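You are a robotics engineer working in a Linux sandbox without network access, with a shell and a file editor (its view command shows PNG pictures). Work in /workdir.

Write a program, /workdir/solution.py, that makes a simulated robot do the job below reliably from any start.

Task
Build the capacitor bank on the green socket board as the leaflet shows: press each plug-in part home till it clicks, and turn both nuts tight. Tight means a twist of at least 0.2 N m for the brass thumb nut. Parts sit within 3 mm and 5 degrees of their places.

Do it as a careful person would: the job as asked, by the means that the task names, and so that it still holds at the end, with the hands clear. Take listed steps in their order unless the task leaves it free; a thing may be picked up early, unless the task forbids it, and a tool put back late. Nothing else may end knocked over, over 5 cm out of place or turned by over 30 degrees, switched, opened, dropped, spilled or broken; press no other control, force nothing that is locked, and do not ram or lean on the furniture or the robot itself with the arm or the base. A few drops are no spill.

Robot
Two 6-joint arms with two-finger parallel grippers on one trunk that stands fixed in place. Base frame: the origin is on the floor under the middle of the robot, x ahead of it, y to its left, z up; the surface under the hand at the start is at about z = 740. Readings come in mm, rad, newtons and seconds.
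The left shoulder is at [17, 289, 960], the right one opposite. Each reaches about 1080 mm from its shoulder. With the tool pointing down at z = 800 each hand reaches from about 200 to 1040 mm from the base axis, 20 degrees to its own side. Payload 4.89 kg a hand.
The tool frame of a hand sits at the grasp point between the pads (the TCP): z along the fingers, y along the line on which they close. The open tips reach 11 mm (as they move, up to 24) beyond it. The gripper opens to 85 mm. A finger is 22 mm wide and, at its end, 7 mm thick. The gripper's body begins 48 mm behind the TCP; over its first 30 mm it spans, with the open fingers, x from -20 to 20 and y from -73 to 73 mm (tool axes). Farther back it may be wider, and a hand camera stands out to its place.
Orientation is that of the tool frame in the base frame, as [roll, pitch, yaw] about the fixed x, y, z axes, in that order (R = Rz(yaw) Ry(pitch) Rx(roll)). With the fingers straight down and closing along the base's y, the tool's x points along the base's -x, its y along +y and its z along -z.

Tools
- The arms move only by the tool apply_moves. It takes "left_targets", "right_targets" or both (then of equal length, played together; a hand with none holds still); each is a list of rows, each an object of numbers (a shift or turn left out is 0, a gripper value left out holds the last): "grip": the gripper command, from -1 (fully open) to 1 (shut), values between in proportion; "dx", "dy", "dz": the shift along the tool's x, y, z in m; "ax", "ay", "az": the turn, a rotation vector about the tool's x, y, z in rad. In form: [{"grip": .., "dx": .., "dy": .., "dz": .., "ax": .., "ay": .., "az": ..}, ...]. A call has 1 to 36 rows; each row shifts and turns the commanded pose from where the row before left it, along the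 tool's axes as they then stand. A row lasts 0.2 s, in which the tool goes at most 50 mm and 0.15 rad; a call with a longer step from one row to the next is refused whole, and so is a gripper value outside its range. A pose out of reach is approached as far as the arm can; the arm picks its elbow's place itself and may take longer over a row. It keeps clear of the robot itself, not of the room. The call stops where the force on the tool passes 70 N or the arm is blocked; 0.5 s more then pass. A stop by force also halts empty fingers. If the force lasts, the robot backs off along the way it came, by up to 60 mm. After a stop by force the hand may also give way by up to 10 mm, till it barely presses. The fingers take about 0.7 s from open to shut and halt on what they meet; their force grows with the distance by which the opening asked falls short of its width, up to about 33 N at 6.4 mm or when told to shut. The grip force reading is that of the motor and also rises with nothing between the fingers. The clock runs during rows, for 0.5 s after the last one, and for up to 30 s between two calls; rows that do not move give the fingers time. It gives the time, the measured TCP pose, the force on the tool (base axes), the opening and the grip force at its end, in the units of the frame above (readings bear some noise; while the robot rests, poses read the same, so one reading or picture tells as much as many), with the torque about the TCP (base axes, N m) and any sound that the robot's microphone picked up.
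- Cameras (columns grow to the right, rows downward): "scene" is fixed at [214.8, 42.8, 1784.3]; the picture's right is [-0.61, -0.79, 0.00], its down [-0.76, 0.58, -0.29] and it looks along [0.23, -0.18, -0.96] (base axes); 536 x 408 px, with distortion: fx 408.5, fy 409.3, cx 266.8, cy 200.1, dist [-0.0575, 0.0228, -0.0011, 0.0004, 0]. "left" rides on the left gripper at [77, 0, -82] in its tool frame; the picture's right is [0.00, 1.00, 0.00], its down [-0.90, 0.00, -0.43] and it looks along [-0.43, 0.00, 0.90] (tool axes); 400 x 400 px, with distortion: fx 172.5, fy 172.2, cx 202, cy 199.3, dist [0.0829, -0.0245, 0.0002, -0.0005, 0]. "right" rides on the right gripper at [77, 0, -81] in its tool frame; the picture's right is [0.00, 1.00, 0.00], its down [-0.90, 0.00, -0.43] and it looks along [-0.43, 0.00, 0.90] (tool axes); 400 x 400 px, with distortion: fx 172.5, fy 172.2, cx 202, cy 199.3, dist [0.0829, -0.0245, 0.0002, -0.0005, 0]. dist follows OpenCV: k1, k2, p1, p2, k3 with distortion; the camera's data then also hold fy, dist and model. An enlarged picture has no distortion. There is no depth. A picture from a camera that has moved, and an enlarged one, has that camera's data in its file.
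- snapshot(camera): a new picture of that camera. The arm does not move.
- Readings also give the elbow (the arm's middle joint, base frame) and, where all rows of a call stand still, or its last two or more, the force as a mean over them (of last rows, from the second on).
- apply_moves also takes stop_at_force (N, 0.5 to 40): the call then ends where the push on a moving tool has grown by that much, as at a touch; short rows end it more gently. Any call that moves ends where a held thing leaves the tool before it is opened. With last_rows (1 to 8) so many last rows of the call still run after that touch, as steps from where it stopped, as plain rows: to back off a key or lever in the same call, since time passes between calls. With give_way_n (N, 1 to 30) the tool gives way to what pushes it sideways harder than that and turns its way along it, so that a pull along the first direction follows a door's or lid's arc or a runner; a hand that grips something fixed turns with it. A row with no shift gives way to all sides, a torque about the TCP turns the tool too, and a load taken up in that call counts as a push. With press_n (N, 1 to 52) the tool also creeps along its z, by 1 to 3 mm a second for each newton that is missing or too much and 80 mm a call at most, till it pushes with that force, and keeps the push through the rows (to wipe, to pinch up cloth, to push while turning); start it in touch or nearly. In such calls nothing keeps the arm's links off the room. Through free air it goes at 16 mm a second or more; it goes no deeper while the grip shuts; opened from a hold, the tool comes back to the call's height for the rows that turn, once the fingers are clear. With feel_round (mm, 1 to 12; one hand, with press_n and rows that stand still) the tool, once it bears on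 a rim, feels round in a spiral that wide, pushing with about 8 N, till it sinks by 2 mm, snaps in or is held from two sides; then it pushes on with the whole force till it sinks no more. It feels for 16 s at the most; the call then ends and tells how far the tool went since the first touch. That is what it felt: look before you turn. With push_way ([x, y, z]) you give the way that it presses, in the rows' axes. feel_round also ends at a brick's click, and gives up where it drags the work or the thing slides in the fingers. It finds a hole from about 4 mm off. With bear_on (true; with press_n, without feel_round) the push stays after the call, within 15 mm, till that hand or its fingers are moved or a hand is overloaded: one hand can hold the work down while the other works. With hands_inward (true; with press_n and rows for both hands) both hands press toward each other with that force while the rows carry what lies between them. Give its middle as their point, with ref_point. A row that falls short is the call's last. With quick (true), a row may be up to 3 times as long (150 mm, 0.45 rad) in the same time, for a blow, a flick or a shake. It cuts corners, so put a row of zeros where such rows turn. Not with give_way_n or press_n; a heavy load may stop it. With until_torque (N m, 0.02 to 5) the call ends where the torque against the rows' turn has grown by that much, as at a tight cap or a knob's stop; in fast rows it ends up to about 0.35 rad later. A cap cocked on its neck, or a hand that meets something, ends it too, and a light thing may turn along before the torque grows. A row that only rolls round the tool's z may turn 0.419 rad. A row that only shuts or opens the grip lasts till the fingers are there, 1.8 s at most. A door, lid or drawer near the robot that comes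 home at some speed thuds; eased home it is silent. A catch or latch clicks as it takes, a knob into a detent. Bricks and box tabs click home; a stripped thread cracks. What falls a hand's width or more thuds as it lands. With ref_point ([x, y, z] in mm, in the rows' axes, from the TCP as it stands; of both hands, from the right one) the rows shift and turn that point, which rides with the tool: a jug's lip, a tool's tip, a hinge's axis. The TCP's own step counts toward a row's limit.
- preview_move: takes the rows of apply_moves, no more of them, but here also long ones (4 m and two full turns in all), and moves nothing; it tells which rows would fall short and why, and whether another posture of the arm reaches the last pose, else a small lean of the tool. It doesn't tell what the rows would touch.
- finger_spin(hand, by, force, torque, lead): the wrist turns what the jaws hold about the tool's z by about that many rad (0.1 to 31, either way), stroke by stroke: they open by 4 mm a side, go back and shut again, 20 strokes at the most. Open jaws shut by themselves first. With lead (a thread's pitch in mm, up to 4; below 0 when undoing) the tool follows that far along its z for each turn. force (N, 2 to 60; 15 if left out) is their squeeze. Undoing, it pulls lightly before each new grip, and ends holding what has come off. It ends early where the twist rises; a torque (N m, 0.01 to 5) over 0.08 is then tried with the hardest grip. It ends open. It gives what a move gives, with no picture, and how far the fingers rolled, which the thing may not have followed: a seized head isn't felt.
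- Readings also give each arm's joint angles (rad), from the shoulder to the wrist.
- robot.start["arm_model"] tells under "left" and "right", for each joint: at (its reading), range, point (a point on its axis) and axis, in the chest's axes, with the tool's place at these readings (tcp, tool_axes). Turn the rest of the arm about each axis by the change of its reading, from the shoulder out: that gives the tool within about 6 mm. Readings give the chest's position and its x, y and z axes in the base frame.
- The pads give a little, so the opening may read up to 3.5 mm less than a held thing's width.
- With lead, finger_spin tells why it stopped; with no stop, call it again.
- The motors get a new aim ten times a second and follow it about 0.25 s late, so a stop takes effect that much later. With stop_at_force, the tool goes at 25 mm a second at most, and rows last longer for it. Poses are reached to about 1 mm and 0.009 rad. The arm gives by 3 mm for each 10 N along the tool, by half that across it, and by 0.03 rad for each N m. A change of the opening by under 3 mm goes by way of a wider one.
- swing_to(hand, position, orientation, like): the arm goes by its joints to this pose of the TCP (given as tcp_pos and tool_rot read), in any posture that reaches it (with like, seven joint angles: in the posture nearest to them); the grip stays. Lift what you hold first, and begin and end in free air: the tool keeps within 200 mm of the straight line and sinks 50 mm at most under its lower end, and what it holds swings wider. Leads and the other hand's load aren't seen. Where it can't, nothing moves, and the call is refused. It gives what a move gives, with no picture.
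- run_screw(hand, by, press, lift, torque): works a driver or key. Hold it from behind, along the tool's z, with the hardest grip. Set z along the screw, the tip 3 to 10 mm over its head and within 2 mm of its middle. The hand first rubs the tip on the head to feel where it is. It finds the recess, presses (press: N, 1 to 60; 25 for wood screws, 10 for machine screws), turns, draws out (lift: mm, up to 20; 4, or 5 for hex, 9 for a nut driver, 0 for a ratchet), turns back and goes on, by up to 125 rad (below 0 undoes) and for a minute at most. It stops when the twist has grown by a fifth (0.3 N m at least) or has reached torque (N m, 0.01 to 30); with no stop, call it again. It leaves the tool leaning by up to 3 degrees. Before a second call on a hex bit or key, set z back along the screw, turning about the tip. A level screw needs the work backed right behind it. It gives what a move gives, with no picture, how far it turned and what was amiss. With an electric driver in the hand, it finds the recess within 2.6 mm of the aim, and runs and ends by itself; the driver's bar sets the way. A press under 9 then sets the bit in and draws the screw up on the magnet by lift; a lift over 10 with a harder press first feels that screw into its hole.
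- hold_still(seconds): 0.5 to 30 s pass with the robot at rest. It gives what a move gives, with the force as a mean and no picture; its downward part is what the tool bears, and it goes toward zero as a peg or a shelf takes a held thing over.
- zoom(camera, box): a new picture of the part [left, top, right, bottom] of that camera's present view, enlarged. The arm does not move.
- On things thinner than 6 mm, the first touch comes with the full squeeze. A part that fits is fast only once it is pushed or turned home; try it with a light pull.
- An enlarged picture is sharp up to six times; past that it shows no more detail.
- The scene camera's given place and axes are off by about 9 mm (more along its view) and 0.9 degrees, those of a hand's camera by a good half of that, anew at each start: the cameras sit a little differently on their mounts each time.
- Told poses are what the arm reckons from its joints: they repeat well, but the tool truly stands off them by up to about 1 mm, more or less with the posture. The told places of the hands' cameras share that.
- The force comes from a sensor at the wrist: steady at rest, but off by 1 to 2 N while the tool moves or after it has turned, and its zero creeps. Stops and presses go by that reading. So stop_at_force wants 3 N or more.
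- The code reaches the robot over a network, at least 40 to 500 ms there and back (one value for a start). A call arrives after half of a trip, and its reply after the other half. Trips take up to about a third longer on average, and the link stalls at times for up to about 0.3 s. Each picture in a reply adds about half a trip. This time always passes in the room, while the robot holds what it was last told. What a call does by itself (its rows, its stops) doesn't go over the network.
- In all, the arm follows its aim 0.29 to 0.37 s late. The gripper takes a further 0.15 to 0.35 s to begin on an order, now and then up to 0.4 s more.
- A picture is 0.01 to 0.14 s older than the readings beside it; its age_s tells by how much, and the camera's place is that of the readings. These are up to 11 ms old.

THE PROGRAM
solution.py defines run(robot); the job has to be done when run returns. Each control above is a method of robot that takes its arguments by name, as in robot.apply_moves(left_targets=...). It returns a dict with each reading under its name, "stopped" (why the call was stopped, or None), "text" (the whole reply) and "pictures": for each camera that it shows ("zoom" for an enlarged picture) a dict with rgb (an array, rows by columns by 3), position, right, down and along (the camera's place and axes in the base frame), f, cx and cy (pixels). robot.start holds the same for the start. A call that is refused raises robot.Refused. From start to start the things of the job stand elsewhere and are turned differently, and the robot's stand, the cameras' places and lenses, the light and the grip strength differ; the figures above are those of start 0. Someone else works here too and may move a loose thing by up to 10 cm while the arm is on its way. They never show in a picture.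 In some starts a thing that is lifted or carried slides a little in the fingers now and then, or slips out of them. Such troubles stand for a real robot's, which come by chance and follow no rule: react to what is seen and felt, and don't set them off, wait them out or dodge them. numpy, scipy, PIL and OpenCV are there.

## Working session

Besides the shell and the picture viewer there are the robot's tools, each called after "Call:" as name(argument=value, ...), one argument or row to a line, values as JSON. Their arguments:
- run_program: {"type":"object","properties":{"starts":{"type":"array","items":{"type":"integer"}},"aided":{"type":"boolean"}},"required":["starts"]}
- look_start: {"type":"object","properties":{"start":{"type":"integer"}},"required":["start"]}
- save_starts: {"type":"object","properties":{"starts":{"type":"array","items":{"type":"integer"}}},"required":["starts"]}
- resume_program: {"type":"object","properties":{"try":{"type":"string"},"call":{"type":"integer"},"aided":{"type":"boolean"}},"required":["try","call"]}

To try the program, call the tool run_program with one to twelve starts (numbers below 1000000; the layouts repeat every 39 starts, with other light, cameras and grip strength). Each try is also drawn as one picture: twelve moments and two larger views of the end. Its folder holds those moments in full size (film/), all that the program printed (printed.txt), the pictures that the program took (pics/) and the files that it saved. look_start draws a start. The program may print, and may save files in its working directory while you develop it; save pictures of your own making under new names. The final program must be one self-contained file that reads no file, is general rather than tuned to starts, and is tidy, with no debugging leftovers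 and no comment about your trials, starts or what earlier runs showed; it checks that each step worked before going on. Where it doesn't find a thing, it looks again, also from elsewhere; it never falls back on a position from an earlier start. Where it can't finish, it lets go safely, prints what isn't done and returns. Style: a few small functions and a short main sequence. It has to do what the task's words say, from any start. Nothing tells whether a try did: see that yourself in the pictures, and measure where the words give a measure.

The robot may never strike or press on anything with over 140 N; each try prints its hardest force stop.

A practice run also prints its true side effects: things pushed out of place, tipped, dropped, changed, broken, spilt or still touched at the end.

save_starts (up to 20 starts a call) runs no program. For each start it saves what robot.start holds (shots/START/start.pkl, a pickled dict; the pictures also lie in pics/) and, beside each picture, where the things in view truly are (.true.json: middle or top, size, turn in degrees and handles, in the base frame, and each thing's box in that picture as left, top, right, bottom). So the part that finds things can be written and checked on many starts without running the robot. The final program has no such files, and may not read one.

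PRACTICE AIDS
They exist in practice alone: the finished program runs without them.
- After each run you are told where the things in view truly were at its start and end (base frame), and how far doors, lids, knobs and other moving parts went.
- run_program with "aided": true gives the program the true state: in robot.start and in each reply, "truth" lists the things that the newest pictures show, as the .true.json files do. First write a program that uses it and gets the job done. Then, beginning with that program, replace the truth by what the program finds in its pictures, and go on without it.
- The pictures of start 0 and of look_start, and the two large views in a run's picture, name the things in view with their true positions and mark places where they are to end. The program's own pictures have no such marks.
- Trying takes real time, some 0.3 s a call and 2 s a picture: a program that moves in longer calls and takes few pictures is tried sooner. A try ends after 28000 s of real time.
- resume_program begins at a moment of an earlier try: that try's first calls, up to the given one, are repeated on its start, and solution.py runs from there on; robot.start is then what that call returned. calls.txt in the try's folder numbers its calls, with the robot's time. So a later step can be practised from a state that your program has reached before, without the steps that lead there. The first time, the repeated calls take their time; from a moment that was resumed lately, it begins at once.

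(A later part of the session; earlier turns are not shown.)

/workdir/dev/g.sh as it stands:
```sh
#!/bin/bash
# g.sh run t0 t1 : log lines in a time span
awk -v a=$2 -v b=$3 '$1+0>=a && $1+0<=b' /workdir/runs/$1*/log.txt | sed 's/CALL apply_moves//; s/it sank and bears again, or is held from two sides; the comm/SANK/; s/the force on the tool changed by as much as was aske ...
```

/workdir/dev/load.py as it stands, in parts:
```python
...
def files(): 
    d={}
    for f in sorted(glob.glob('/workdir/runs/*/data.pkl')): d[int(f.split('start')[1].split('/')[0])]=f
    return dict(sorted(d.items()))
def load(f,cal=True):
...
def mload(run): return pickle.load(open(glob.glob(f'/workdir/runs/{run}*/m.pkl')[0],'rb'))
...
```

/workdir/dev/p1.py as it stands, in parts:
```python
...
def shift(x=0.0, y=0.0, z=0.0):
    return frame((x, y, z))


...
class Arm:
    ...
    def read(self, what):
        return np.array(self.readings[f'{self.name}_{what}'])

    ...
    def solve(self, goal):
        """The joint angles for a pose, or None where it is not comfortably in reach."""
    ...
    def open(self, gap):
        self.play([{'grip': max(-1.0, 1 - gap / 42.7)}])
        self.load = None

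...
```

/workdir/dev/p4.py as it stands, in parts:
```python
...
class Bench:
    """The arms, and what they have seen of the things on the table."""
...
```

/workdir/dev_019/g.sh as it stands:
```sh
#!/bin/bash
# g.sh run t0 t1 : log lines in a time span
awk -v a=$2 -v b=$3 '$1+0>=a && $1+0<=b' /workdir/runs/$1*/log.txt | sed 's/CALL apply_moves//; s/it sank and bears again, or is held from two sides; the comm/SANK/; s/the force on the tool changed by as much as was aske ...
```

Call:
run_program(
  starts=[78,102,45,51,53,54,75,40],
  aided=true,
)

```text
start 78: the program ran to its end; ended at 1294 s after 494 calls; force stops 0; side effects: none; picture: runs/020_start78/film.png
truly, at the start (base frame, mm): red clamp bar middle [540.0, -152.0, 755.0], turned -91.0 degrees; yellow tank capacitor middle [657.0, 75.0, 755.0], turned 179.0 degrees; yellow tank capacitor middle [435.0, -42.0, 750.0], turned 115.0 degrees; yellow tank capacitor middle [412.0, 13.0, 750.0], turned 52.0 degrees; yellow tank capacitor middle [487.0, 130.0, 750.0], turned -15.0 degrees; yellow tank capacitor middle [758.0, 137.0, 750.0], turned 178.0 degrees; yellow tank capacitor middle [438.0, 60.0, 750.0], turned 144.0 degrees; blue current sensor middle [784.0, -473.0, 748.0], turned 18.0 degrees; white bleeder resistor middle [512.0, -413.0, 753.0], turned 88.0 degrees; brass thumb nut middle [569.0, -385.0, 749.0], turned -6.0 degrees; brass thumb nut middle [459.0, -152.0, 749.0], turned -72.0 degrees; antistatic pad middle [595.0, 108.0, 747.0], turned -90.0 degrees; antistatic pad middle [702.0, 108.0, 747.0], turned -86.0 degrees; yellow patch plug middle [690.0, -531.0, 747.0], turned -90.0 degrees; yellow patch lead middle [576.0, -564.0, 743.0]; antistatic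 pad middle [702.0, -346.0, 747.0], turned -90.0 degrees
truly, at the end (base frame, mm): red clamp bar middle [669.0, -121.0, 800.0], turned -90.0 degrees; yellow tank capacitor middle [670.0, -50.0, 774.0], turned 90.0 degrees; yellow tank capacitor middle [670.0, -134.0, 774.0], turned -90.0 degrees; yellow tank capacitor middle [670.0, -162.0, 774.0], turned 90.0 degrees; yellow tank capacitor middle [670.0, -78.0, 774.0], turned -90.0 degrees; yellow tank capacitor middle [670.0, -106.0, 774.0], turned -90.0 degrees; yellow tank capacitor middle [670.0, -190.0, 774.0], turned -90.0 degrees; blue current sensor middle [612.0, -68.0, 776.0], turned 90.0 degrees; white bleeder resistor middle [612.0, -172.0, 767.0], turned 90.0 degrees; brass thumb nut middle [670.0, -18.0, 814.0], turned -68.0 degrees; brass thumb nut middle [670.0, -222.0, 814.0], turned -128.0 degrees; yellow patch lead middle [576.0, -564.0, 743.0]; antistatic pad middle [702.0, -346.0, 747.0], turned -90.0 degrees; bar rest middle [540.0, -152.0, 745.0], turned -91.0 degrees; yellow patch plug middle [690.0, -531.0, 747.0], turned -90.0 degrees; yellow patch plug middle [690.0, -597.0, 747.0], turned -90.0 degrees
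Trouble: a sensor was hemmed in and had to be drawn clear.
Trouble: the sensor needs a better grip.
The capacitor bank is built.

start 102: the program ran to its end; ended at 1448 s after 495 calls; force stops 0; side effects: none; picture: runs/020_start102/film.png
truly, at the start (base frame, mm): red clamp bar middle [593.0, 5.0, 755.0], turned -87.0 degrees; yellow tank capacitor middle [679.0, 256.0, 763.0], turned 95.0 degrees; yellow tank capacitor middle [686.0, 183.0, 755.0], turned -48.0 degrees; yellow tank capacitor middle [883.0, 303.0, 750.0], turned -47.0 degrees; yellow tank capacitor middle [497.0, 224.0, 750.0], turned -76.0 degrees; yellow tank capacitor middle [787.0, 237.0, 755.0], turned 178.0 degrees; yellow tank capacitor middle [445.0, 312.0, 750.0], turned -5.0 degrees; blue current sensor middle [546.0, -176.0, 748.0], turned 23.0 degrees; white bleeder resistor middle [518.0, -19.0, 753.0], turned -65.0 degrees; brass thumb nut middle [798.0, 151.0, 749.0], turned 78.0 degrees; brass thumb nut middle [639.0, -156.0, 749.0], turned -164.0 degrees; bar rest middle [593.0, 5.0, 745.0], turned -87.0 degrees; antistatic pad middle [630.0, 258.0, 747.0], turned -80.0 degrees; antistatic pad middle [752.0, -196.0, 747.0], turned -90.0 degrees; socket board middle [700.0, 30.0, 778.0], turned -90.0 degrees; yellow patch lead middle [626.0, -414.0, 743.0]
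truly, at the end (base frame, mm): red clamp bar middle [719.0, 32.0, 800.0], turned -90.0 degrees; yellow tank capacitor middle [720.0, -11.0, 774.0], turned 91.0 degrees; yellow tank capacitor middle [720.0, -39.0, 774.0], turned 91.0 degrees; yellow tank capacitor middle [719.0, 73.0, 774.0], turned 91.0 degrees; yellow tank capacitor middle [720.0, 45.0, 774.0], turned -89.0 degrees; yellow tank capacitor middle [719.0, 17.0, 774.0], turned -89.0 degrees; yellow tank capacitor middle [719.0, 101.0, 774.0], turned 91.0 degrees; blue current sensor middle [661.0, 82.0, 776.0], turned -89.0 degrees; white bleeder resistor middle [662.0, -21.0, 767.0], turned -89.0 degrees; brass thumb nut middle [720.0, -71.0, 814.0], turned 37.0 degrees; brass thumb nut middle [719.0, 133.0, 814.0], turned 170.0 degrees; yellow patch lead middle [626.0, -414.0, 743.0]; orange patch lead middle [626.0, -532.0, 743.0]; antistatic pad middle [630.0, 258.0, 747.0], turned -80.0 degrees; yellow patch plug middle [740.0, -381.0, 747.0], turned -90.0 degrees; yellow patch plug middle [740.0, -447.0, 747.0], turned -90.0 degrees
Trouble: the capacitor needs a better grip.
Trouble: the capacitor needs a better grip.
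The capacitor bank is built.

start 45: the program ran to its end; ended at 1765 s after 523 calls; force stops 0; side effects: none; picture: runs/020_start45/film.png
truly, at the start (base frame, mm): red clamp bar middle [532.0, 10.0, 755.0], turned -92.0 degrees; yellow tank capacitor middle [433.0, 208.0, 750.0], turned -147.0 degrees; yellow tank capacitor middle [847.0, 245.0, 751.0], turned 148.0 degrees; yellow tank capacitor middle [474.0, -52.0, 750.0], turned 86.0 degrees; yellow tank capacitor middle [645.0, 304.0, 750.0], turned 174.0 degrees; yellow tank capacitor middle [421.0, 306.0, 750.0], turned -76.0 degrees; yellow tank capacitor middle [785.0, -79.0, 750.0], turned 53.0 degrees; blue current sensor middle [417.0, -276.0, 748.0], turned -106.0 degrees; white bleeder resistor middle [669.0, -181.0, 756.0], turned -125.0 degrees; brass thumb nut middle [805.0, -278.0, 749.0], turned -24.0 degrees; brass thumb nut middle [709.0, -302.0, 749.0], turned 15.0 degrees; antistatic pad middle [581.0, 257.0, 747.0], turned -79.0 degrees; antistatic pad middle [702.0, 258.0, 747.0], turned -90.0 degrees; antistatic pad middle [628.0, -193.0, 747.0], turned -61.0 degrees; bar rest middle [532.0, 10.0, 745.0], turned -92.0 degrees; socket board middle [650.0, 30.0, 778.0], turned -90.0 degrees
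truly, at the end (base frame, mm): red clamp bar middle [667.0, 31.0, 800.0], turned -90.0 degrees; yellow tank capacitor middle [667.0, 72.0, 774.0], turned -90.0 degrees; yellow tank capacitor middle [668.0, -12.0, 774.0], turned 90.0 degrees; yellow tank capacitor middle [668.0, -40.0, 774.0], turned 90.0 degrees; yellow tank capacitor middle [668.0, 44.0, 774.0], turned -90.0 degrees; yellow tank capacitor middle [668.0, 100.0, 774.0], turned 90.0 degrees; yellow tank capacitor middle [668.0, 16.0, 774.0], turned 90.0 degrees; blue current sensor middle [610.0, 82.0, 776.0], turned 90.0 degrees; white bleeder resistor middle [610.0, -22.0, 767.0], turned -90.0 degrees; brass thumb nut middle [668.0, -72.0, 814.0], turned -35.0 degrees; brass thumb nut middle [667.0, 132.0, 814.0], turned -71.0 degrees; yellow patch lead middle [576.0, -414.0, 743.0]; orange patch lead middle [576.0, -532.0, 743.0]; antistatic pad middle [581.0, 257.0, 747.0], turned -79.0 degrees; yellow patch plug middle [690.0, -381.0, 747.0], turned -90.0 degrees; yellow patch plug middle [690.0, -447.0, 747.0], turned -90.0 degrees
Trouble: the capacitor is no longer where it was.
Trouble: the right hand did not get through.
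The capacitor bank is built.

start 51: the program ran to its end; ended at 1283 s after 494 calls; force stops 0; side effects: none; picture: runs/020_start51/film.png
truly, at the start (base frame, mm): red clamp bar middle [517.0, -78.0, 755.0], turned -98.0 degrees; yellow tank capacitor middle [394.0, 128.0, 750.0], turned 128.0 degrees; yellow tank capacitor middle [512.0, 212.0, 750.0], turned 33.0 degrees; yellow tank capacitor middle [647.0, 88.0, 750.0], turned -79.0 degrees; yellow tank capacitor middle [773.0, -99.0, 750.0], turned -8.0 degrees; yellow tank capacitor middle [773.0, 89.0, 750.0], turned 59.0 degrees; yellow tank capacitor middle [744.0, 231.0, 750.0], turned -179.0 degrees; blue current sensor middle [633.0, -297.0, 748.0], turned -123.0 degrees; white bleeder resistor middle [534.0, -251.0, 753.0], turned -140.0 degrees; brass thumb nut middle [430.0, -129.0, 749.0], turned -8.0 degrees; brass thumb nut middle [767.0, -167.0, 749.0], turned 78.0 degrees; antistatic pad middle [595.0, 158.0, 747.0], turned -90.0 degrees; antistatic pad middle [697.0, 158.0, 747.0], turned -86.0 degrees; antistatic pad middle [702.0, -296.0, 747.0], turned -90.0 degrees; bar rest middle [517.0, -78.0, 745.0], turned -98.0 degrees; yellow patch lead middle [576.0, -514.0, 743.0]
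truly, at the end (base frame, mm): red clamp bar middle [668.0, -71.0, 800.0], turned -90.0 degrees; yellow tank capacitor middle [668.0, -84.0, 774.0], turned -90.0 degrees; yellow tank capacitor middle [669.0, -56.0, 774.0], turned -90.0 degrees; yellow tank capacitor middle [669.0, -140.0, 774.0], turned -90.0 degrees; yellow tank capacitor middle [668.0, -28.0, 774.0], turned 90.0 degrees; yellow tank capacitor middle [669.0, -112.0, 774.0], turned -90.0 degrees; yellow tank capacitor middle [669.0, 0.0, 774.0], turned 90.0 degrees; blue current sensor middle [610.0, -18.0, 776.0], turned -90.0 degrees; white bleeder resistor middle [611.0, -122.0, 767.0], turned -90.0 degrees; brass thumb nut middle [669.0, -172.0, 814.0], turned -37.0 degrees; brass thumb nut middle [668.0, 32.0, 814.0], turned 73.0 degrees; yellow patch lead middle [576.0, -514.0, 743.0]; yellow patch plug middle [690.0, -481.0, 747.0], turned -90.0 degrees; orange patch lead middle [576.0, -632.0, 743.0]; antistatic pad middle [702.0, -296.0, 747.0], turned -90.0 degrees; yellow patch plug middle [690.0, -547.0, 747.0], turned -90.0 degrees
Trouble: the thumb nut is no longer where it was.
Trouble: no thumb nut could be lifted.
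The capacitor bank is built.

start 53: the program ran to its end; ended at 997 s after 606 calls; force stops 0; side effects: bank foam2 was pushed out of place; picture: runs/020_start53/film.png
truly, at the start (base frame, mm): red clamp bar middle [538.0, -58.0, 755.0], turned -93.0 degrees; yellow tank capacitor middle [375.0, 55.0, 750.0], turned -112.0 degrees; yellow tank capacitor middle [590.0, 159.0, 767.0], turned -92.0 degrees; yellow tank capacitor middle [456.0, 108.0, 750.0], turned -158.0 degrees; yellow tank capacitor middle [754.0, -48.0, 750.0], turned -88.0 degrees; yellow tank capacitor middle [634.0, 144.0, 755.0], turned -2.0 degrees; yellow tank capacitor middle [671.0, 224.0, 750.0], turned -12.0 degrees; blue current sensor middle [615.0, -422.0, 748.0], turned -180.0 degrees; white bleeder resistor middle [539.0, -230.0, 753.0], turned -68.0 degrees; brass thumb nut middle [594.0, -246.0, 749.0], turned -52.0 degrees; brass thumb nut middle [767.0, -176.0, 749.0], turned -27.0 degrees; antistatic pad middle [702.0, -296.0, 747.0], turned -90.0 degrees; socket board middle [650.0, -70.0, 778.0], turned -90.0 degrees; bar rest middle [538.0, -58.0, 745.0], turned -93.0 degrees; yellow patch plug middle [690.0, -481.0, 747.0], turned -90.0 degrees; antistatic pad middle [591.0, 159.0, 747.0], turned -91.0 degrees
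truly, at the end (base frame, mm): red clamp bar middle [500.0, -417.0, 800.0], turned -55.0 degrees; yellow tank capacitor middle [492.0, -405.0, 774.0], turned -55.0 degrees; yellow tank capacitor middle [524.0, -451.0, 775.0], turned -55.0 degrees; yellow tank capacitor middle [460.0, -359.0, 774.0], turned -55.0 degrees; yellow tank capacitor middle [476.0, -382.0, 774.0], turned -55.0 degrees; yellow tank capacitor middle [540.0, -474.0, 774.0], turned 125.0 degrees; yellow tank capacitor middle [508.0, -428.0, 775.0], turned -55.0 degrees; blue current sensor middle [423.0, -407.0, 776.0], turned -55.0 degrees; white bleeder resistor middle [482.0, -492.0, 768.0], turned -55.0 degrees; brass thumb nut middle [442.0, -333.0, 820.0], turned -53.0 degrees; brass thumb nut middle [504.0, -250.0, 749.0], turned 9.0 degrees; socket board middle [484.0, -428.0, 778.0], turned -55.0 degrees; yellow patch lead middle [591.0, -554.0, 743.0]; yellow patch plug middle [698.0, -481.0, 747.0], turned -66.0 degrees; antistatic pad middle [712.0, -349.0, 747.0], turned -81.0 degrees; orange patch lead middle [576.0, -636.0, 743.0]
Trouble: the capacitor needs a better grip.
Trouble: the right hand did not get through.
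Trouble: the thumb nut needs a better grip.
Trouble: the board does not show clearly.
Trouble: the right hand did not get through.
Trouble: the board does not show clearly.
Trouble: the board does not show clearly.
Trouble: the board does not show clearly.
Trouble: the board does not show clearly.
Trouble: the board does not show clearly.
Trouble: the board does not show clearly.
Trouble: the board does not show clearly.
Trouble: the board does not show clearly.
Trouble: the board does not show clearly.
Trouble: the board does not show clearly.
Trouble: the board does not show clearly.
Trouble: the board does not show clearly.
Trouble: the board does not show clearly.
Not fitted: thumb nut, thumb nut

start 54: the program ran to its end; ended at 1601 s after 567 calls; force stops 0; side effects: none; picture: runs/020_start54/film.png
truly, at the start (base frame, mm): red clamp bar middle [541.0, -14.0, 755.0], turned -95.0 degrees; yellow tank capacitor middle [846.0, 300.0, 750.0], turned 34.0 degrees; yellow tank capacitor middle [555.0, 161.0, 750.0], turned 71.0 degrees; yellow tank capacitor middle [526.0, 229.0, 750.0], turned 19.0 degrees; yellow tank capacitor middle [803.0, 261.0, 755.0], turned -126.0 degrees; yellow tank capacitor middle [457.0, 38.0, 750.0], turned -72.0 degrees; yellow tank capacitor middle [764.0, 234.0, 750.0], turned 82.0 degrees; blue current sensor middle [759.0, -14.0, 748.0], turned 91.0 degrees; white bleeder resistor middle [553.0, -168.0, 753.0], turned -151.0 degrees; brass thumb nut middle [428.0, 103.0, 749.0], turned 171.0 degrees; brass thumb nut middle [807.0, -272.0, 749.0], turned 63.0 degrees; antistatic pad middle [595.0, 258.0, 747.0], turned -90.0 degrees; antistatic pad middle [701.0, 243.0, 747.0], turned -84.0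 degrees; antistatic pad middle [702.0, -196.0, 747.0], turned -90.0 degrees; socket board middle [650.0, 30.0, 778.0], turned -90.0 degrees; bar rest middle [541.0, -14.0, 745.0], turned -95.0 degrees
truly, at the end (base frame, mm): red clamp bar middle [669.0, 28.0, 800.0], turned -90.0 degrees; yellow tank capacitor middle [669.0, 15.0, 775.0], turned 90.0 degrees; yellow tank capacitor middle [669.0, 71.0, 774.0], turned 90.0 degrees; yellow tank capacitor middle [669.0, 99.0, 775.0], turned -90.0 degrees; yellow tank capacitor middle [669.0, -13.0, 774.0], turned -90.0 degrees; yellow tank capacitor middle [669.0, 43.0, 775.0], turned -90.0 degrees; yellow tank capacitor middle [670.0, -41.0, 774.0], turned -90.0 degrees; blue current sensor middle [611.0, 81.0, 776.0], turned 90.0 degrees; white bleeder resistor middle [611.0, -23.0, 767.0], turned -90.0 degrees; brass thumb nut middle [669.0, -73.0, 814.0], turned 133.0 degrees; brass thumb nut middle [669.0, 131.0, 814.0], turned 36.0 degrees; yellow patch lead middle [576.0, -414.0, 743.0]; orange patch lead middle [576.0, -532.0, 743.0]; antistatic pad middle [595.0, 258.0, 747.0], turned -90.0 degrees; yellow patch plug middle [690.0, -381.0, 747.0], turned -90.0 degrees; yellow patch plug middle [690.0, -447.0, 747.0], turned -90.0 degrees
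Trouble: the capacitor is no longer where it was.
Trouble: the capacitor needs a better grip.
Trouble: the resistor needs a better grip.
Trouble: the resistor needs a better grip.
The capacitor bank is built.

start 75: the program ran to its end; ended at 1311 s after 508 calls; force stops 0; side effects: none; picture: runs/020_start75/film.png
truly, at the start (base frame, mm): red clamp bar middle [543.0, -23.0, 755.0], turned -89.0 degrees; yellow tank capacitor middle [749.0, -48.0, 750.0], turned -101.0 degrees; yellow tank capacitor middle [487.0, -89.0, 750.0], turned 126.0 degrees; yellow tank capacitor middle [631.0, 147.0, 754.0], turned -2.0 degrees; yellow tank capacitor middle [455.0, 52.0, 750.0], turned -93.0 degrees; yellow tank capacitor middle [747.0, 68.0, 750.0], turned -99.0 degrees; yellow tank capacitor middle [792.0, 205.0, 750.0], turned 175.0 degrees; blue current sensor middle [428.0, 6.0, 748.0], turned -56.0 degrees; white bleeder resistor middle [627.0, -255.0, 753.0], turned -111.0 degrees; brass thumb nut middle [714.0, -372.0, 749.0], turned 159.0 degrees; brass thumb nut middle [538.0, -222.0, 749.0], turned -108.0 degrees; antistatic pad middle [586.0, 210.0, 747.0], turned -96.0 degrees; antistatic pad middle [702.0, -246.0, 747.0], turned -90.0 degrees; yellow patch lead middle [576.0, -464.0, 743.0]; yellow patch plug middle [690.0, -431.0, 747.0], turned -90.0 degrees; bar rest middle [544.0, -23.0, 745.0], turned -89.0 degrees
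truly, at the end (base frame, mm): red clamp bar middle [669.0, -22.0, 800.0], turned -90.0 degrees; yellow tank capacitor middle [669.0, -7.0, 774.0], turned -90.0 degrees; yellow tank capacitor middle [669.0, -63.0, 774.0], turned -90.0 degrees; yellow tank capacitor middle [668.0, 21.0, 774.0], turned 90.0 degrees; yellow tank capacitor middle [669.0, -91.0, 774.0], turned -90.0 degrees; yellow tank capacitor middle [668.0, 49.0, 774.0], turned -90.0 degrees; yellow tank capacitor middle [669.0, -35.0, 774.0], turned 90.0 degrees; blue current sensor middle [610.0, 31.0, 776.0], turned -89.0 degrees; white bleeder resistor middle [611.0, -73.0, 767.0], turned -90.0 degrees; brass thumb nut middle [668.0, 81.0, 814.0], turned 124.0 degrees; brass thumb nut middle [669.0, -123.0, 814.0], turned -120.0 degrees; yellow patch lead middle [576.0, -464.0, 743.0]; orange patch lead middle [576.0, -582.0, 743.0]; antistatic pad middle [586.0, 210.0, 747.0], turned -96.0 degrees; yellow patch plug middle [690.0, -431.0, 747.0], turned -90.0 degrees; yellow patch plug middle [690.0, -497.0, 747.0], turned -90.0 degrees
Trouble: the capacitor needs a better grip.
Trouble: the left hand did not get through.
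The capacitor bank is built.

start 40: the program ran to its end; ended at 2349 s after 1026 calls; force stops 0; side effects: none; picture: runs/020_start40/film.png
truly, at the start (base frame, mm): red clamp bar middle [483.0, -78.0, 755.0], turned -81.0 degrees; yellow tank capacitor middle [363.0, 156.0, 750.0], turned 124.0 degrees; yellow tank capacitor middle [440.0, 64.0, 750.0], turned -93.0 degrees; yellow tank capacitor middle [354.0, 87.0, 750.0], turned -23.0 degrees; yellow tank capacitor middle [317.0, 199.0, 750.0], turned -72.0 degrees; yellow tank capacitor middle [732.0, 296.0, 750.0], turned -46.0 degrees; yellow tank capacitor middle [707.0, 142.0, 750.0], turned 165.0 degrees; blue current sensor middle [704.0, 13.0, 748.0], turned -177.0 degrees; white bleeder resistor middle [567.0, -260.0, 753.0], turned 141.0 degrees; brass thumb nut middle [782.0, -192.0, 749.0], turned -72.0 degrees; brass thumb nut middle [762.0, -259.0, 749.0], turned 77.0 degrees; antistatic pad middle [545.0, 208.0, 747.0], turned -90.0 degrees; antistatic pad middle [648.0, 210.0, 747.0], turned -94.0 degrees; small parts carton middle [825.0, -308.0, 785.0], turned -90.0 degrees; small parts carton middle [825.0, -392.0, 785.0], turned -88.0 degrees; antistatic pad middle [652.0, -246.0, 747.0], turned -90.0 degrees
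truly, at the end (base frame, mm): red clamp bar middle [619.0, -19.0, 800.0], turned -90.0 degrees; yellow tank capacitor middle [619.0, -61.0, 774.0], turned -90.0 degrees; yellow tank capacitor middle [619.0, -89.0, 774.0], turned -90.0 degrees; yellow tank capacitor middle [619.0, -33.0, 775.0], turned -90.0 degrees; yellow tank capacitor middle [618.0, -5.0, 774.0], turned 90.0 degrees; yellow tank capacitor middle [618.0, 51.0, 774.0], turned 90.0 degrees; yellow tank capacitor middle [618.0, 23.0, 774.0], turned 90.0 degrees; blue current sensor middle [560.0, 32.0, 776.0], turned 90.0 degrees; white bleeder resistor middle [561.0, -72.0, 767.0], turned 90.0 degrees; brass thumb nut middle [619.0, -121.0, 814.0], turned -58.0 degrees; brass thumb nut middle [618.0, 83.0, 814.0], turned 67.0 degrees; yellow patch lead middle [526.0, -464.0, 743.0]; yellow patch plug middle [641.0, -431.0, 747.0], turned -90.0 degrees; orange patch lead middle [527.0, -582.0, 743.0]; yellow patch plug middle [641.0, -497.0, 747.0], turned -90.0 degrees; antistatic pad middle [545.0, 208.0, 747.0], turned -90.0 degrees
Trouble: the capacitor has slipped.
Trouble: the capacitor has slipped.
Trouble: the sensor is no longer where it was.
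Trouble: no sensor could be lifted.
Trouble: the right hand did not get through.
Trouble: the thumb nut has slipped.
Trouble: no thumb nut could be lifted.
Trouble: no thumb nut could be lifted.
Trouble: the thumb nut needs a better grip.
Trouble: no thumb nut could be lifted.
Trouble: no thumb nut could be lifted.
Trouble: no thumb nut could be lifted.
Trouble: no thumb nut could be lifted.
Trouble: no thumb nut could be lifted.
Trouble: the thumb nut needs a better grip.
Trouble: the thumb nut needs a better grip.
Trouble: the thumb nut needs a better grip.
Trouble: the thumb nut has slipped.
The capacitor bank is built.
```

```bash
cd /workdir; grep -h END runs/020*/log.txt; for r in 53 45 75 40; do echo == $r; grep -B7 -A3 'did not get through' runs/020_start$r/log.txt | sed 's/CALL apply_moves//; s/it sank and bears again, or is held from two sides; the comm/SANK/; s/the force on the tool changed by as much as was asked; the c/TOUCH/; s/the \(left\|right\) tool went//; s/capacitor/cap/g' | cut -c1-210; done
```

```text
 1448 #495 END real 2244 rss 523
 2349 #1026 END real 3156 rss 696
 1765 #523 END real 3139 rss 524
 1283 #494 END real 1971 rss 591
  997 #606 END real 1373 rss 575
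 1600 #567 END real 2235 rss 523
 1311 #508 END real 1972 rss 548
 1294 #494 END real 2033 rss 512
== 53
  442 #256  plate [649.3 -69.8] 0.94 yaw -0.06 [([650.0, -70.0], -90.0)]
  450 #261  occupant None
  458 #266  inspect cap [449.6 -21.9 764. ] 1.00 [([423.0, -22.0, 750.0], 1.0, 'err [ 0.3  0.3 -0.2] tilt 90.0/90')]
  458 #266 PICK cap [423.3 -21.7 749.8] sc 1.00 r w32 lean90.0 u0.0 d-3.0 a88 tilt 0 play 7 c5.9 -> w42 lean0.0 u0.0 d-3.0 a180
  470 #271   pick_up ag 1.00 moved [-0.1 -0.3  0.6] 0.1 err [0.3 0.  0.4] tilt 90.1/90
  478 #276  measure r 1 w32 lean90.0 u-1.1 d-5.1 a44 moved [-1.1  0.   2.1] -0.1 ag 0.94 gap 31.9 err [-0.6 -0.5 -0.6] tilt 90.2/90
  494 #283  measure r 2 w32 lean90.0 u-0.0 d-4.8 a88 moved [ 1.1  0.  -0.3] 0.6 ag 0.95 gap 31.9 err [-0.3 -0.1  0.1] tilt 25.1/25
  507 #291 TROUBLE in hand_over the right hand did not get through gaps [42, 42]
  522 #295    l {'stop_at_force': 4} stop: TOUCH heard: None tcp [448.3, -22.5, 790.1] F [-0.6, 0.1, 2.2] gap 42.0 []
  525 #297  done lay_aside
  529 #300  plate [649.5 -69.6] 0.94 yaw -0.00 [([650.0, -70.0], -90.0)]
--
  849 #490  measure r 1 w26 lean0.5 u0.6 d4.0 a84 moved [-0.  0.  0.] -0.0 ag 0.99 gap 25.5 err [-0.8  0.8  1.2] tilt 0.2/1
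  869 #493    r {'press_n': 9, 'feel_round': 3} stop: SANK heard: None tcp [666.6, 31.8, 839.6] F [1.8, 0.6, 0.2] gap 25.2 [' since the first touch: [-3.7, -0.3, -1.3]']
  879 #499  plate [ 901.5 -179.6] 0.16 yaw -28.07 [([464.0, -413.0], -16.0)]
  881 #501  plate [ 848.6 -124. ] 0.06 yaw -17.58 [([464.0, -413.0], -16.0)]
  883 #503  plate [ 895.5 -186.4] 0.21 yaw -29.31 [([464.0, -413.0], -16.0)]
  883 #503 TROUBLE in set_in the board does not show clearly gaps [25, 27]
  890 #506    r {} stop: the held thing left the tool; the commanded pose is now the  heard: None tcp [452.6, -327.9, 876.7] F [-0.2, 0.2, -0.6] gap 0.0 []
  890 #506 TROUBLE in lay_aside the right hand did not get through gaps [25, 0]
  906 #521 STOCK board [649.6 -69.9 762. ] leaflet [819.6 -37.9] [('res', 855, -559, 0.63), ('nut', 503, -250, 1.0), ('nut', 693, -482, 0.69), ('nut', 568, -479, 0.62), ('nut', 513, -400, 0.61), ('nut', 497, -3
  915 #524  plate [873.3 -89.2] 0.15 yaw -26.83 []
  918 #526  plate [ 850.4 -124. ] 0.06 yaw -18.20 []
== 45
  461 #275   let_go ag 1.00 moved [0.  0.1 1.1] 0.1 err [-0.3 -0.1  0.3] tilt 0.1/0
  465 #278  plate [649.3  30.1] 0.95 yaw 0.07 [([650.0, 30.0], -90.0)]
  469 #282  inspect cap [472.8 -56.3 749.1] 0.98 [([474.0, -57.0, 749.0], 1.0, 'err [-0.1 -0.5 -1.1] tilt 90.0/90')]
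  469 #282 PICK cap [473.7 -56.5 748.9] sc 1.00 r w32 lean90.0 u0.0 d-3.0 a88 tilt 0 play 7 c5.8 -> w42 lean0.0 u0.0 d-3.0 a180
  476 #286   pick_up ag 0.99 moved [0.2 0.1 0.2] 0.1 err [ 0.1 -0.5 -1. ] tilt 90.0/90
  485 #291  measure r 1 w32 lean90.0 u-0.1 d-3.0 a132 moved [-0.1  0.  -0. ] -0.0 ag 0.91 gap 31.9 err [ 0.1 -0.2 -0.9] tilt 90.3/90
  498 #297  measure r 2 w32 lean90.0 u-0.0 d-2.9 a132 moved [ 0.  -0.  -0.1] -0.0 ag 0.95 gap 31.9 err [-0.6  1.1  0.2] tilt 24.8/25
  510 #305 TROUBLE in hand_over the right hand did not get through gaps [42, 42]
  525 #309    l {'stop_at_force': 4} stop: TOUCH heard: None tcp [445.7, 43.0, 790.5] F [0.5, -0.4, 0.9] gap 42.0 []
  528 #311  done lay_aside
  531 #314  plate [649.1  29.9] 0.95 yaw 0.04 [([650.0, 30.0], -90.0)]
== 75
  319 #186   let_go ag 0.77 moved [ 0.2 -0.   1. ] 0.2 err [ 0.1 -0.1  0.3] tilt 0.2/0
  323 #189  plate [649.4 -20.2] 0.94 yaw 0.20 [([650.0, -20.0], -90.0)]
  330 #193  inspect cap [795.  204.6 749. ] 0.94 [([796.0, 205.0, 750.0], 0.98, 'err [-0.2  0.6  0.2] tilt 90.0/90')]
  330 #193 PICK cap [795.7 205.3 750.2] sc 0.98 l w42 lean90.0 u-15.0 d0.0 a96 tilt 0 play 7 c5.5 -> w42 lean0.0 u0.0 d0.0 a256
  337 #197   pick_up ag 0.98 moved [ 0.  -0.2 -0.4] 0.2 err [-0.2  0.4 -0.1] tilt 89.9/90
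  345 #202  measure l 1 w42 lean90.0 u-15.0 d-0.0 a96 moved [-0. -0.  0.] 0.0 ag 0.95 gap 42.0 err [-0.1  0.2  0.1] tilt 90.0/90
  348 #203    l {} stop: the held thing left the tool; the commanded pose is now the  heard: None tcp [612.9, 121.2, 864.3] F [0.0, 0.6, -1.8] gap 0.0 []
  348 #203 TROUBLE in hand_over the left hand did not get through gaps [0, 52]
  363 #218 STOCK board [649.9 -20.1 761.3] leaflet [799.9 -39.1] [('bar', 543, -23, 0.97), ('cap', 454, 47, 0.97), ('cap', 674, 167, 0.96), ('cap', 488, -95, 0.92), ('sen', 423, 3, 0.77), ('nut', 713, -374, 1.0
  384 #221  plate [649.6 -20.8] 0.95 yaw 0.18 [([650.0, -20.0], -90.0)]
  388 #226  occupant None
== 40
 1285 #525  done tighten
 1289 #528   let_go ag 0.95 moved [-0.1  0.8  1.1] 0.2 err [-1.  -0.8  1.3] tilt 0.2/0
 1292 #530  plate [597.9 -19.6] 0.85 yaw 0.52 [([599.0, -19.0], -89.0)]
 1304 #536  inspect thumb nut [ 782.2 -191.4  748.8] 1.00 [([782.0, -192.0, 749.0], 1.0, 'err [-0.1  0.1  0.4] tilt 0.0/0')]
 1304 #536 PICK thumb nut [ 781.9 -191.9  749.4] sc 1.00 r w26 lean15.0 u8.0 d5.0 a84 tilt 15 play 7 c11.5 -> aside
 1315 #540   pick_up ag 1.00 moved [-0.2  0.1 -0. ] 0.1 err [-0.2  0.2  0.3] tilt 0.0/0
 1323 #544    r {} stop: the held thing left the tool; the commanded pose is now the  heard: None tcp [783.3, -188.6, 784.3] F [0.0, -0.2, -0.2] gap 0.0 []
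 1323 #544 TROUBLE in pick_up the right hand did not get through gaps [25, 0]
 1345 #560 STOCK board [597.7 -20.6 762.1] leaflet [765.7  60.4] [('nut', 781, -191, 1.0), ('nut', 636, -428, 0.63), ('nut', 636, -497, 0.54)]
 1356 #563  plate [597.4 -19.9] 0.85 yaw 0.62 [([599.0, -19.0], -89.0)]
 1362 #568  occupant None
```

```bash
cd /workdir; dev/g.sh 020_start53 795 885 200; sed -n '489,507p' runs/020_start53/calls.txt | cut -c1-200; sed -n '283,292p' runs/020_start53/calls.txt | cut -c1-200; ls runs/020_start53/film | head -30
```

```text
  799 #459  measure r 1 w26 lean0.1 u1.0 d-2.7 a32 moved [1.  0.  7.7] 0.1 ag 1.00 gap 25.5 err [-1.6  0.   1.9] tilt 0.3/1
  799 #459 TROUBLE in attempt the thumb nut needs a better grip gaps [25, 26]
  808 #463    r {'stop_at_force': 4} stop: TOUCH heard: None tcp [503.4, -250.1, 776.9] F [-0.2, -0.5, 1.2] gap 25.5 []
  812 #465  done lay_aside
  814 #467  plate [649.  -69.8] 0.85 yaw 0.13 [([650.0, -70.0], -90.0)]
  822 #472  occupant None
  830 #477  inspect thumb nut [ 593.4 -246.4  749.2] 1.00 [([593.0, -246.0, 750.0], 1.0, 'err [-1.   0.4  1.2] tilt 0.0/0')]
  830 #477 PICK thumb nut [ 593.  -245.6  750.2] sc 1.00 r w26 lean0.0 u0.0 d5.0 a72 tilt 0 play 7 c6.1 -> direct
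  837 #482   pick_up ag 1.00 moved [-0.1  0.1 -0. ] 0.1 err [-1.1  0.5  1.1] tilt 0.0/0
  845 #487  measure r 1 w26 lean0.5 u0.6 d4.0 a88 moved [0.6 0.  1. ] -0.5 ag 1.00 gap 25.5 err [-0.3  0.1  0.8] tilt 0.9/0
  849 #490  measure r 1 w26 lean0.5 u0.6 d4.0 a84 moved [-0.  0.  0.] -0.0 ag 0.99 gap 25.5 err [-0.8  0.8  1.2] tilt 0.2/1
  869 #493    r {'press_n': 9, 'feel_round': 3} stop: SANK heard: None tcp [666.6, 31.8, 839.6] F [1.8, 0.6, 0.2] gap 25.2 [' since the first touch: [-3.7, -0.3, -1.3]']
  879 #499  plate [ 901.5 -179.6] 0.16 yaw -28.07 [([464.0, -413.0], -16.0)]
  881 #501  plate [ 848.6 -124. ] 0.06 yaw -17.58 [([464.0, -413.0], -16.0)]
  883 #503  plate [ 895.5 -186.4] 0.21 yaw -29.31 [([464.0, -413.0], -16.0)]
  883 #503 TROUBLE in set_in the board does not show clearly gaps [25, 27]
489 849.0 s apply_moves
490 849.1 s zoom
491 850.6 s apply_moves
492 852.3 s apply_moves
493 868.9 s apply_moves
494 870.4 s apply_moves
495 871.6 s apply_moves
496 874.8 s apply_moves
497 875.9 s apply_moves
498 879.3 s apply_moves
499 879.4 s zoom
500 881.4 s apply_moves
501 881.5 s zoom
502 883.3 s apply_moves
503 883.4 s zoom
504 884.6 s apply_moves
505 888.1 s apply_moves
506 889.9 s apply_moves
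507 890.8 s apply_moves
283 494.6 s zoom
284 496.5 s apply_moves
285 499.0 s apply_moves
286 501.2 s apply_moves
287 502.6 s apply_moves
288 504.4 s apply_moves
289 505.3 s apply_moves
290 506.3 s apply_moves
291 507.2 s apply_moves
292 508.2 s apply_moves
00_0s.png
01_34s.png
02_84s.png
03_124s.png
04_182s.png
05_257s.png
06_319s.png
07_437s.png
08_605s.png
09_750s.png
10_879s.png
11_997s.png
```

View /workdir/runs/020_start53/film.png

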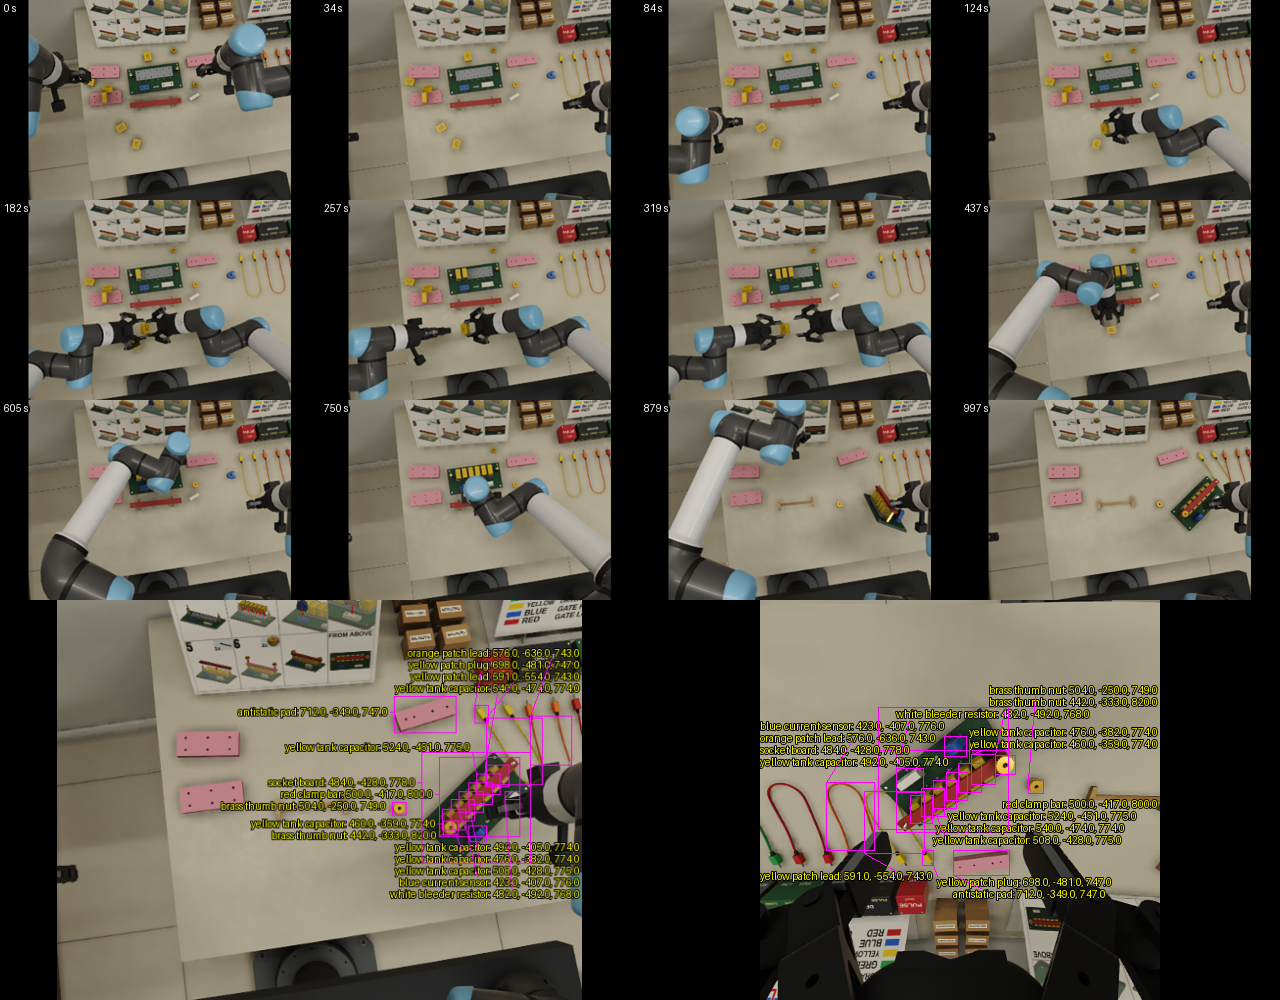

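```bash
cd /workdir; cat > dev/t23.py <<'E'
exec(open('/workdir/dev/load.py').read()); exec(open('/workdir/dev/p4.py').read())
D=pickle.load(open(files()[24],'rb'))
class R: start=D['start']
b=Bench(R); print(np.degrees(b.arms[1].limits).round().tolist())
for run in ('020_start53','020_start45','020_start78','020_start102','020_start54'):
  for m in mload(run):
    if m['tag']=='measure' and len(m['views'])==2:
        out=[]
        for d in m['views']:
            arm=b.arms[d['arm']=='right']; t=d['tool']; j=arm.solve(t); j2=arm.solve(t@shift(z=-45))
            out.append('%s %s z%s x%s j%s j4b %s'%(d['arm'][0],t[:3,3].round(),t[:3,2].round(1),t[:3,0].round(1),None if j is None else np.degrees(j).round().astype(int),None if j2 is None else np.degrees(j2[3:]).round().astype(int)))
        if run in ('020_start53','020_start45') and 480<m['t']<500 or 'r'==out[0][0] and m['t']<420: print(run[4:],'%4.0f'%m['t'],' | '.join(out[:1]))
E
python dev/t23.py 2>&1 | cut -c1-220
```

```text
[[-170.0, 170.0], [-95.0, 112.0], [2.0, 164.0], [-66.0, 273.0], [-170.0, 170.0], [-175.0, 175.0]]
start53  118 r [430. -15. 871.] z[-0.   0.7 -0.7] x[ 0.  -0.7 -0.7] j[ 14  18 133 165  47 -70] j4b [155  46 -76]
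start53  178 r [430. -24. 863.] z[ 0.   0.7 -0.7] x[-0.  -0.7 -0.7] j[ 13  19 134 167  47 -71] j4b [156  46 -77]
start53  255 r [430. -18. 871.] z[-0.   0.7 -0.7] x[ 0.  -0.7 -0.7] j[ 14  18 134 165  47 -71] j4b [154  46 -77]
start53  330 r [429. -21. 877.] z[-0.   0.8 -0.6] x[ 0.  -0.6 -0.8] j[ 10  22 137 173  35 -73] j4b [158  34 -83]
start53  494 r [431. -25. 875.] z[ 0.   0.9 -0.4] x[1. 0. 0.] j[   6   28  139  180   26 -165] j4b None
start45  118 r [431. -15. 868.] z[-0.   0.7 -0.7] x[ 0.  -0.7 -0.7] j[ 14  19 133 166  46 -70] j4b [156  46 -76]
start45  188 r [429. -16. 868.] z[-0.   0.7 -0.7] x[-0.  -0.7 -0.7] j[ 14  19 134 167  46 -70] j4b [156  45 -76]
start45  287 r [430. -15. 867.] z[-0.   0.7 -0.7] x[ 0.  -0.7 -0.7] j[ 14  19 133 166  47 -70] j4b [156  46 -76]
start45  358 r [429. -24. 865.] z[ 0.   0.7 -0.7] x[ 0.  -0.7 -0.7] j[ 13  19 135 167  46 -72] j4b [156  45 -78]
start45  498 r [430. -24. 875.] z[ 0.   0.9 -0.4] x[1. 0. 0.] j[   6   28  139  180   26 -165] j4b None
start78  130 r [430. -13. 882.] z[-0.   0.5 -0.9] x[-0.  -0.9 -0.5] j[ 21  14 126 152  62 -66] j4b [143  62 -69]
start78  205 r [429. -15. 879.] z[ 0.   0.7 -0.7] x[ 0.  -0.7 -0.7] j[ 15  17 133 164  47 -70] j4b [153  46 -76]
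start78  290 r [430. -23. 876.] z[ 0.   0.7 -0.7] x[-0.  -0.7 -0.7] j[ 13  17 134 164  46 -71] j4b [153  46 -77]
start78  361 r [430. -21. 857.] z[ 0.   0.7 -0.7] x[-0.   0.7  0.7] j[ 14  20 134 168  47 109] j4b [157  46 103]
start102  134 r [429. -16. 872.] z[ 0.   0.7 -0.7] x[-0.  -0.7 -0.7] j[ 14  18 133 165  47 -70] j4b [154  46 -76]
start102  218 r [430. -16. 878.] z[-0.   0.7 -0.7] x[ 0.  -0.7 -0.7] j[ 14  17 133 164  47 -71] j4b [153  46 -76]
start102  302 r [431. -16. 874.] z[-0.   0.7 -0.7] x[-0.  -0.7 -0.7] j[ 15  18 133 164  47 -70] j4b [153  46 -76]
start54  184 r [431. -16. 880.] z[-0.   0.7 -0.7] x[ 0.  -0.7 -0.7] j[ 14  17 133 163  47 -71] j4b [152  46 -76]
start54  278 r [430. -16. 876.] z[-0.   0.7 -0.7] x[-0.  -0.7 -0.7] j[ 14  17 133 164  47 -70] j4b [153  46 -76]
start54  370 r [432. -16. 871.] z[ 0.   0.7 -0.7] x[ 0.  -0.7 -0.7] j[ 14  18 133 165  47 -70] j4b [155  46 -76]
```

```bash
cd /workdir; dev/g.sh 020_start40 0 5000 190 | grep -E 'TROUBLE|PICK|STOCK|done lay|done draw|inspect thumb' | awk '$1>1000' | cut -c1-190
```

```text
 1020 #484 PICK clamp bar [484.3 -80.6 755.7] sc 0.98 r w22 lean0.0 u-0.0 d3.0 a132 tilt 0 play 7 c3.5 -> direct
 1071 #507  inspect thumb nut [ 761.8 -260.4  747.4] 1.00 [([762.0, -259.0, 750.0], 1.0, 'err [-0.5 -0.3  0.6] tilt 0.0/0')]
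 1071 #507 PICK thumb nut [ 761.5 -259.3  749.6] sc 1.00 r w26 lean0.0 u0.0 d5.0 a72 tilt 0 play 7 c6.1 -> direct
 1304 #536  inspect thumb nut [ 782.2 -191.4  748.8] 1.00 [([782.0, -192.0, 749.0], 1.0, 'err [-0.1  0.1  0.4] tilt 0.0/0')]
 1304 #536 PICK thumb nut [ 781.9 -191.9  749.4] sc 1.00 r w26 lean15.0 u8.0 d5.0 a84 tilt 15 play 7 c11.5 -> aside
 1323 #544 TROUBLE in pick_up the right hand did not get through gaps [25, 0]
 1345 #560 STOCK board [597.7 -20.6 762.1] leaflet [765.7  60.4] [('nut', 781, -191, 1.0), ('nut', 636, -428, 0.63), ('nut', 636, -497, 0.54)]
 1376 #575  inspect thumb nut [ 781.1 -190.9  748.3] 1.00 [([781.0, -192.0, 749.0], 1.0, 'err [ 0.1  0.4 -0.4] tilt 0.0/0')]
 1376 #575 PICK thumb nut [ 781.1 -191.6  748.6] sc 1.00 r w26 lean15.0 u-8.0 d5.0 a84 tilt 15 play 5 c12.0 -> aside
 1402 #586 TROUBLE in measure the thumb nut has slipped gaps [85, 0]
 1426 #603 STOCK board [597.7 -20.6 762.1] leaflet [764.7  60.4] [('nut', 769, -176, 0.65), ('nut', 636, -429, 0.65), ('nut', 636, -498, 0.62)]
 1449 #614  inspect thumb nut [ 635.9 -428.8  750.1] 0.65 []
 1456 #619  inspect thumb nut [ 636.  -498.1  750.2] 0.62 []
 1467 #623  inspect thumb nut [ 769.1 -176.5  749.7] 0.65 []
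 1484 #637 STOCK board [597.7 -20.6 762.1] leaflet [764.7  60.4] [('nut', 636, -430, 0.64), ('nut', 768, -178, 0.58), ('nut', 636, -495, 0.52)]
 1484 #637 TROUBLE in choose no thumb nut could be lifted gaps [85, 85]
 1510 #650  inspect thumb nut [ 636.2 -430.5  748. ] 0.64 []
 1517 #655  inspect thumb nut [ 636.5 -495.4  747.6] 0.52 []
 1531 #662  inspect thumb nut [ 767.6 -178.   752.4] 0.58 []
 1549 #676 STOCK board [597.7 -20.6 762.1] leaflet [764.7  59.4] [('nut', 770, -177, 0.69), ('nut', 636, -433, 0.61), ('nut', 633, -497, 0.52)]
 1549 #676 TROUBLE in choose no thumb nut could be lifted gaps [85, 85]
 1573 #687  inspect thumb nut [ 635.9 -432.6  750. ] 0.61 []
 1579 #691  inspect thumb nut [ 632.5 -497.4  750.4] 0.52 []
 1592 #697  inspect thumb nut [ 770.3 -176.8  753.3] 0.69 [([771.0, -177.0, 754.0], 0.98, 'err [-0.3  0.3  0.6] tilt 90.0/90')]
 1592 #697 PICK thumb nut [ 770.7 -176.7  753.6] sc 0.98 r w18 lean90.0 u-0.0 d0.0 a84 tilt 30 play 3.5 c13.5 -> aside
 1613 #706 TROUBLE in attempt the thumb nut needs a better grip gaps [85, 18]
 1630 #711  done lay_aside
 1644 #722  inspect thumb nut [ 469.7 -240.6  753. ] 1.00 []
 1664 #736 STOCK board [597.7 -20.6 762.1] leaflet [765.7  59.4] [('nut', 464, -241, 0.67), ('nut', 636, -496, 0.65), ('nut', 636, -429, 0.64)]
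 1664 #736 TROUBLE in choose no thumb nut could be lifted gaps [85, 84]
 1688 #749  inspect thumb nut [ 463.6 -240.5  750.3] 0.67 []
 1696 #754  inspect thumb nut [ 636.2 -495.5  750. ] 0.65 []
 1703 #759  inspect thumb nut [ 636.2 -429.1  750.5] 0.64 []
 1722 #773 STOCK board [597.7 -20.6 762.1] leaflet [764.7  60.4] [('nut', 464, -240, 0.69), ('nut', 636, -495, 0.66), ('nut', 635, -429, 0.66)]
 1722 #773 TROUBLE in choose no thumb nut could be lifted gaps [85, 84]
 1749 #786  inspect thumb nut [ 463.5 -239.8  750.6] 0.69 []
 1757 #791  inspect thumb nut [ 635.5 -494.6  751.1] 0.66 []
 1764 #796  inspect thumb nut [ 635.5 -428.6  751.1] 0.66 []
 1782 #810 STOCK board [597.7 -20.6 762.1] leaflet [765.7  60.4] [('nut', 463, -241, 0.68), ('nut', 635, -499, 0.62), ('nut', 632, -433, 0.52)]
 1782 #810 TROUBLE in choose no thumb nut could be lifted gaps [85, 84]
 1808 #823  inspect thumb nut [ 462.7 -241.1  751.9] 0.68 []
 1816 #828  inspect thumb nut [ 635.4 -498.7  747.8] 0.62 []
 1822 #832  inspect thumb nut [ 632.2 -432.9  749. ] 0.52 []
 1840 #846 STOCK board [597.7 -20.6 762.1] leaflet [765.7  60.4] [('nut', 465, -241, 0.67), ('nut', 636, -429, 0.66), ('nut', 637, -496, 0.66)]
 1840 #846 TROUBLE in choose no thumb nut could be lifted gaps [85, 84]
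 1866 #859  inspect thumb nut [ 465.2 -240.7  747.6] 0.67 []
 1873 #864  inspect thumb nut [ 636.4 -428.9  750.6] 0.66 []
 1879 #869  inspect thumb nut [ 636.7 -496.1  749. ] 0.66 []
 1898 #883 STOCK board [597.7 -20.6 762.1] leaflet [765.7  60.4] [('nut', 464, -240, 0.68), ('nut', 636, -429, 0.65), ('nut', 636, -495, 0.64)]
 1898 #883 TROUBLE in choose no thumb nut could be lifted gaps [85, 84]
 1922 #895  inspect thumb nut [ 464.4 -240.1  750.7] 0.68 [([464.0, -245.0, 747.0], 0.73, 'err [ 0.2 -4.5 -5.9] tilt 18.8/90')]
 1922 #895 PICK thumb nut [ 464.2 -244.5  747.1] sc 0.73 r w26 lean15.0 u0.0 d3.0 a72 tilt 4 play 7 c11.4 -> aside
 1942 #904 TROUBLE in attempt the thumb nut needs a better grip gaps [85, 28]
 1958 #910  done lay_aside
 1972 #921  inspect thumb nut [ 397.7 -184.6  749. ] 1.00 [([404.0, -193.0, 746.0], 0.97, 'err [-2.2 -0.6 -2.7] tilt 13.4/180')]
 1972 #921 PICK thumb nut [ 403.8 -192.6  746.3] sc 0.97 r w26 lean30.0 u8.0 d0.0 a52 tilt 18 play 7 c13.1 -> aside
 1990 #930 TROUBLE in attempt the thumb nut needs a better grip gaps [85, 26]
 2003 #935  done lay_aside
 2016 #945  inspect thumb nut [ 397.7 -184.6  749. ] 1.00 [([399.0, -187.0, 746.0], 0.99, '')]
 2016 #945 PICK thumb nut [ 399.3 -186.7  746.2] sc 0.99 r w26 lean15.0 u-8.0 d3.0 a56 tilt 3 play 7 c12.2 -> aside
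 2036 #954 TROUBLE in attempt the thumb nut needs a better grip gaps [85, 26]
 2050 #959  done lay_aside
 2064 #969  inspect thumb nut [ 393.7 -188.6  749. ] 1.00 [([395.0, -187.0, 747.0], 0.97, 'err [-1.1  1.9 -1.9] tilt 16.5/180')]
 2064 #969 PICK thumb nut [ 394.9 -187.1  747.1] sc 0.97 r w26 lean30.0 u-8.0 d3.0 a76 tilt 14 play 7 c11.8 -> aside
 2085 #977 TROUBLE in measure the thumb nut has slipped gaps [85, 0]
 2105 #992 STOCK board [597.7 -20.6 762.1] leaflet [761.7  62.4] [('nut', 429, -163, 0.91), ('nut', 636, -429, 0.66), ('nut', 636, -496, 0.65)]
 2130 #1004  inspect thumb nut [ 429.3 -163.1  746. ] 0.91 [([429.0, -165.0, 750.0], 1.0, 'err [-0.5  0.5  1.4] tilt 0.0/0')]
 2130 #1004 PICK thumb nut [ 428.5 -164.5  750.4] sc 1.00 r w26 lean0.0 u0.0 d5.0 a72 tilt 0 play 7 c6.1 -> direct
```

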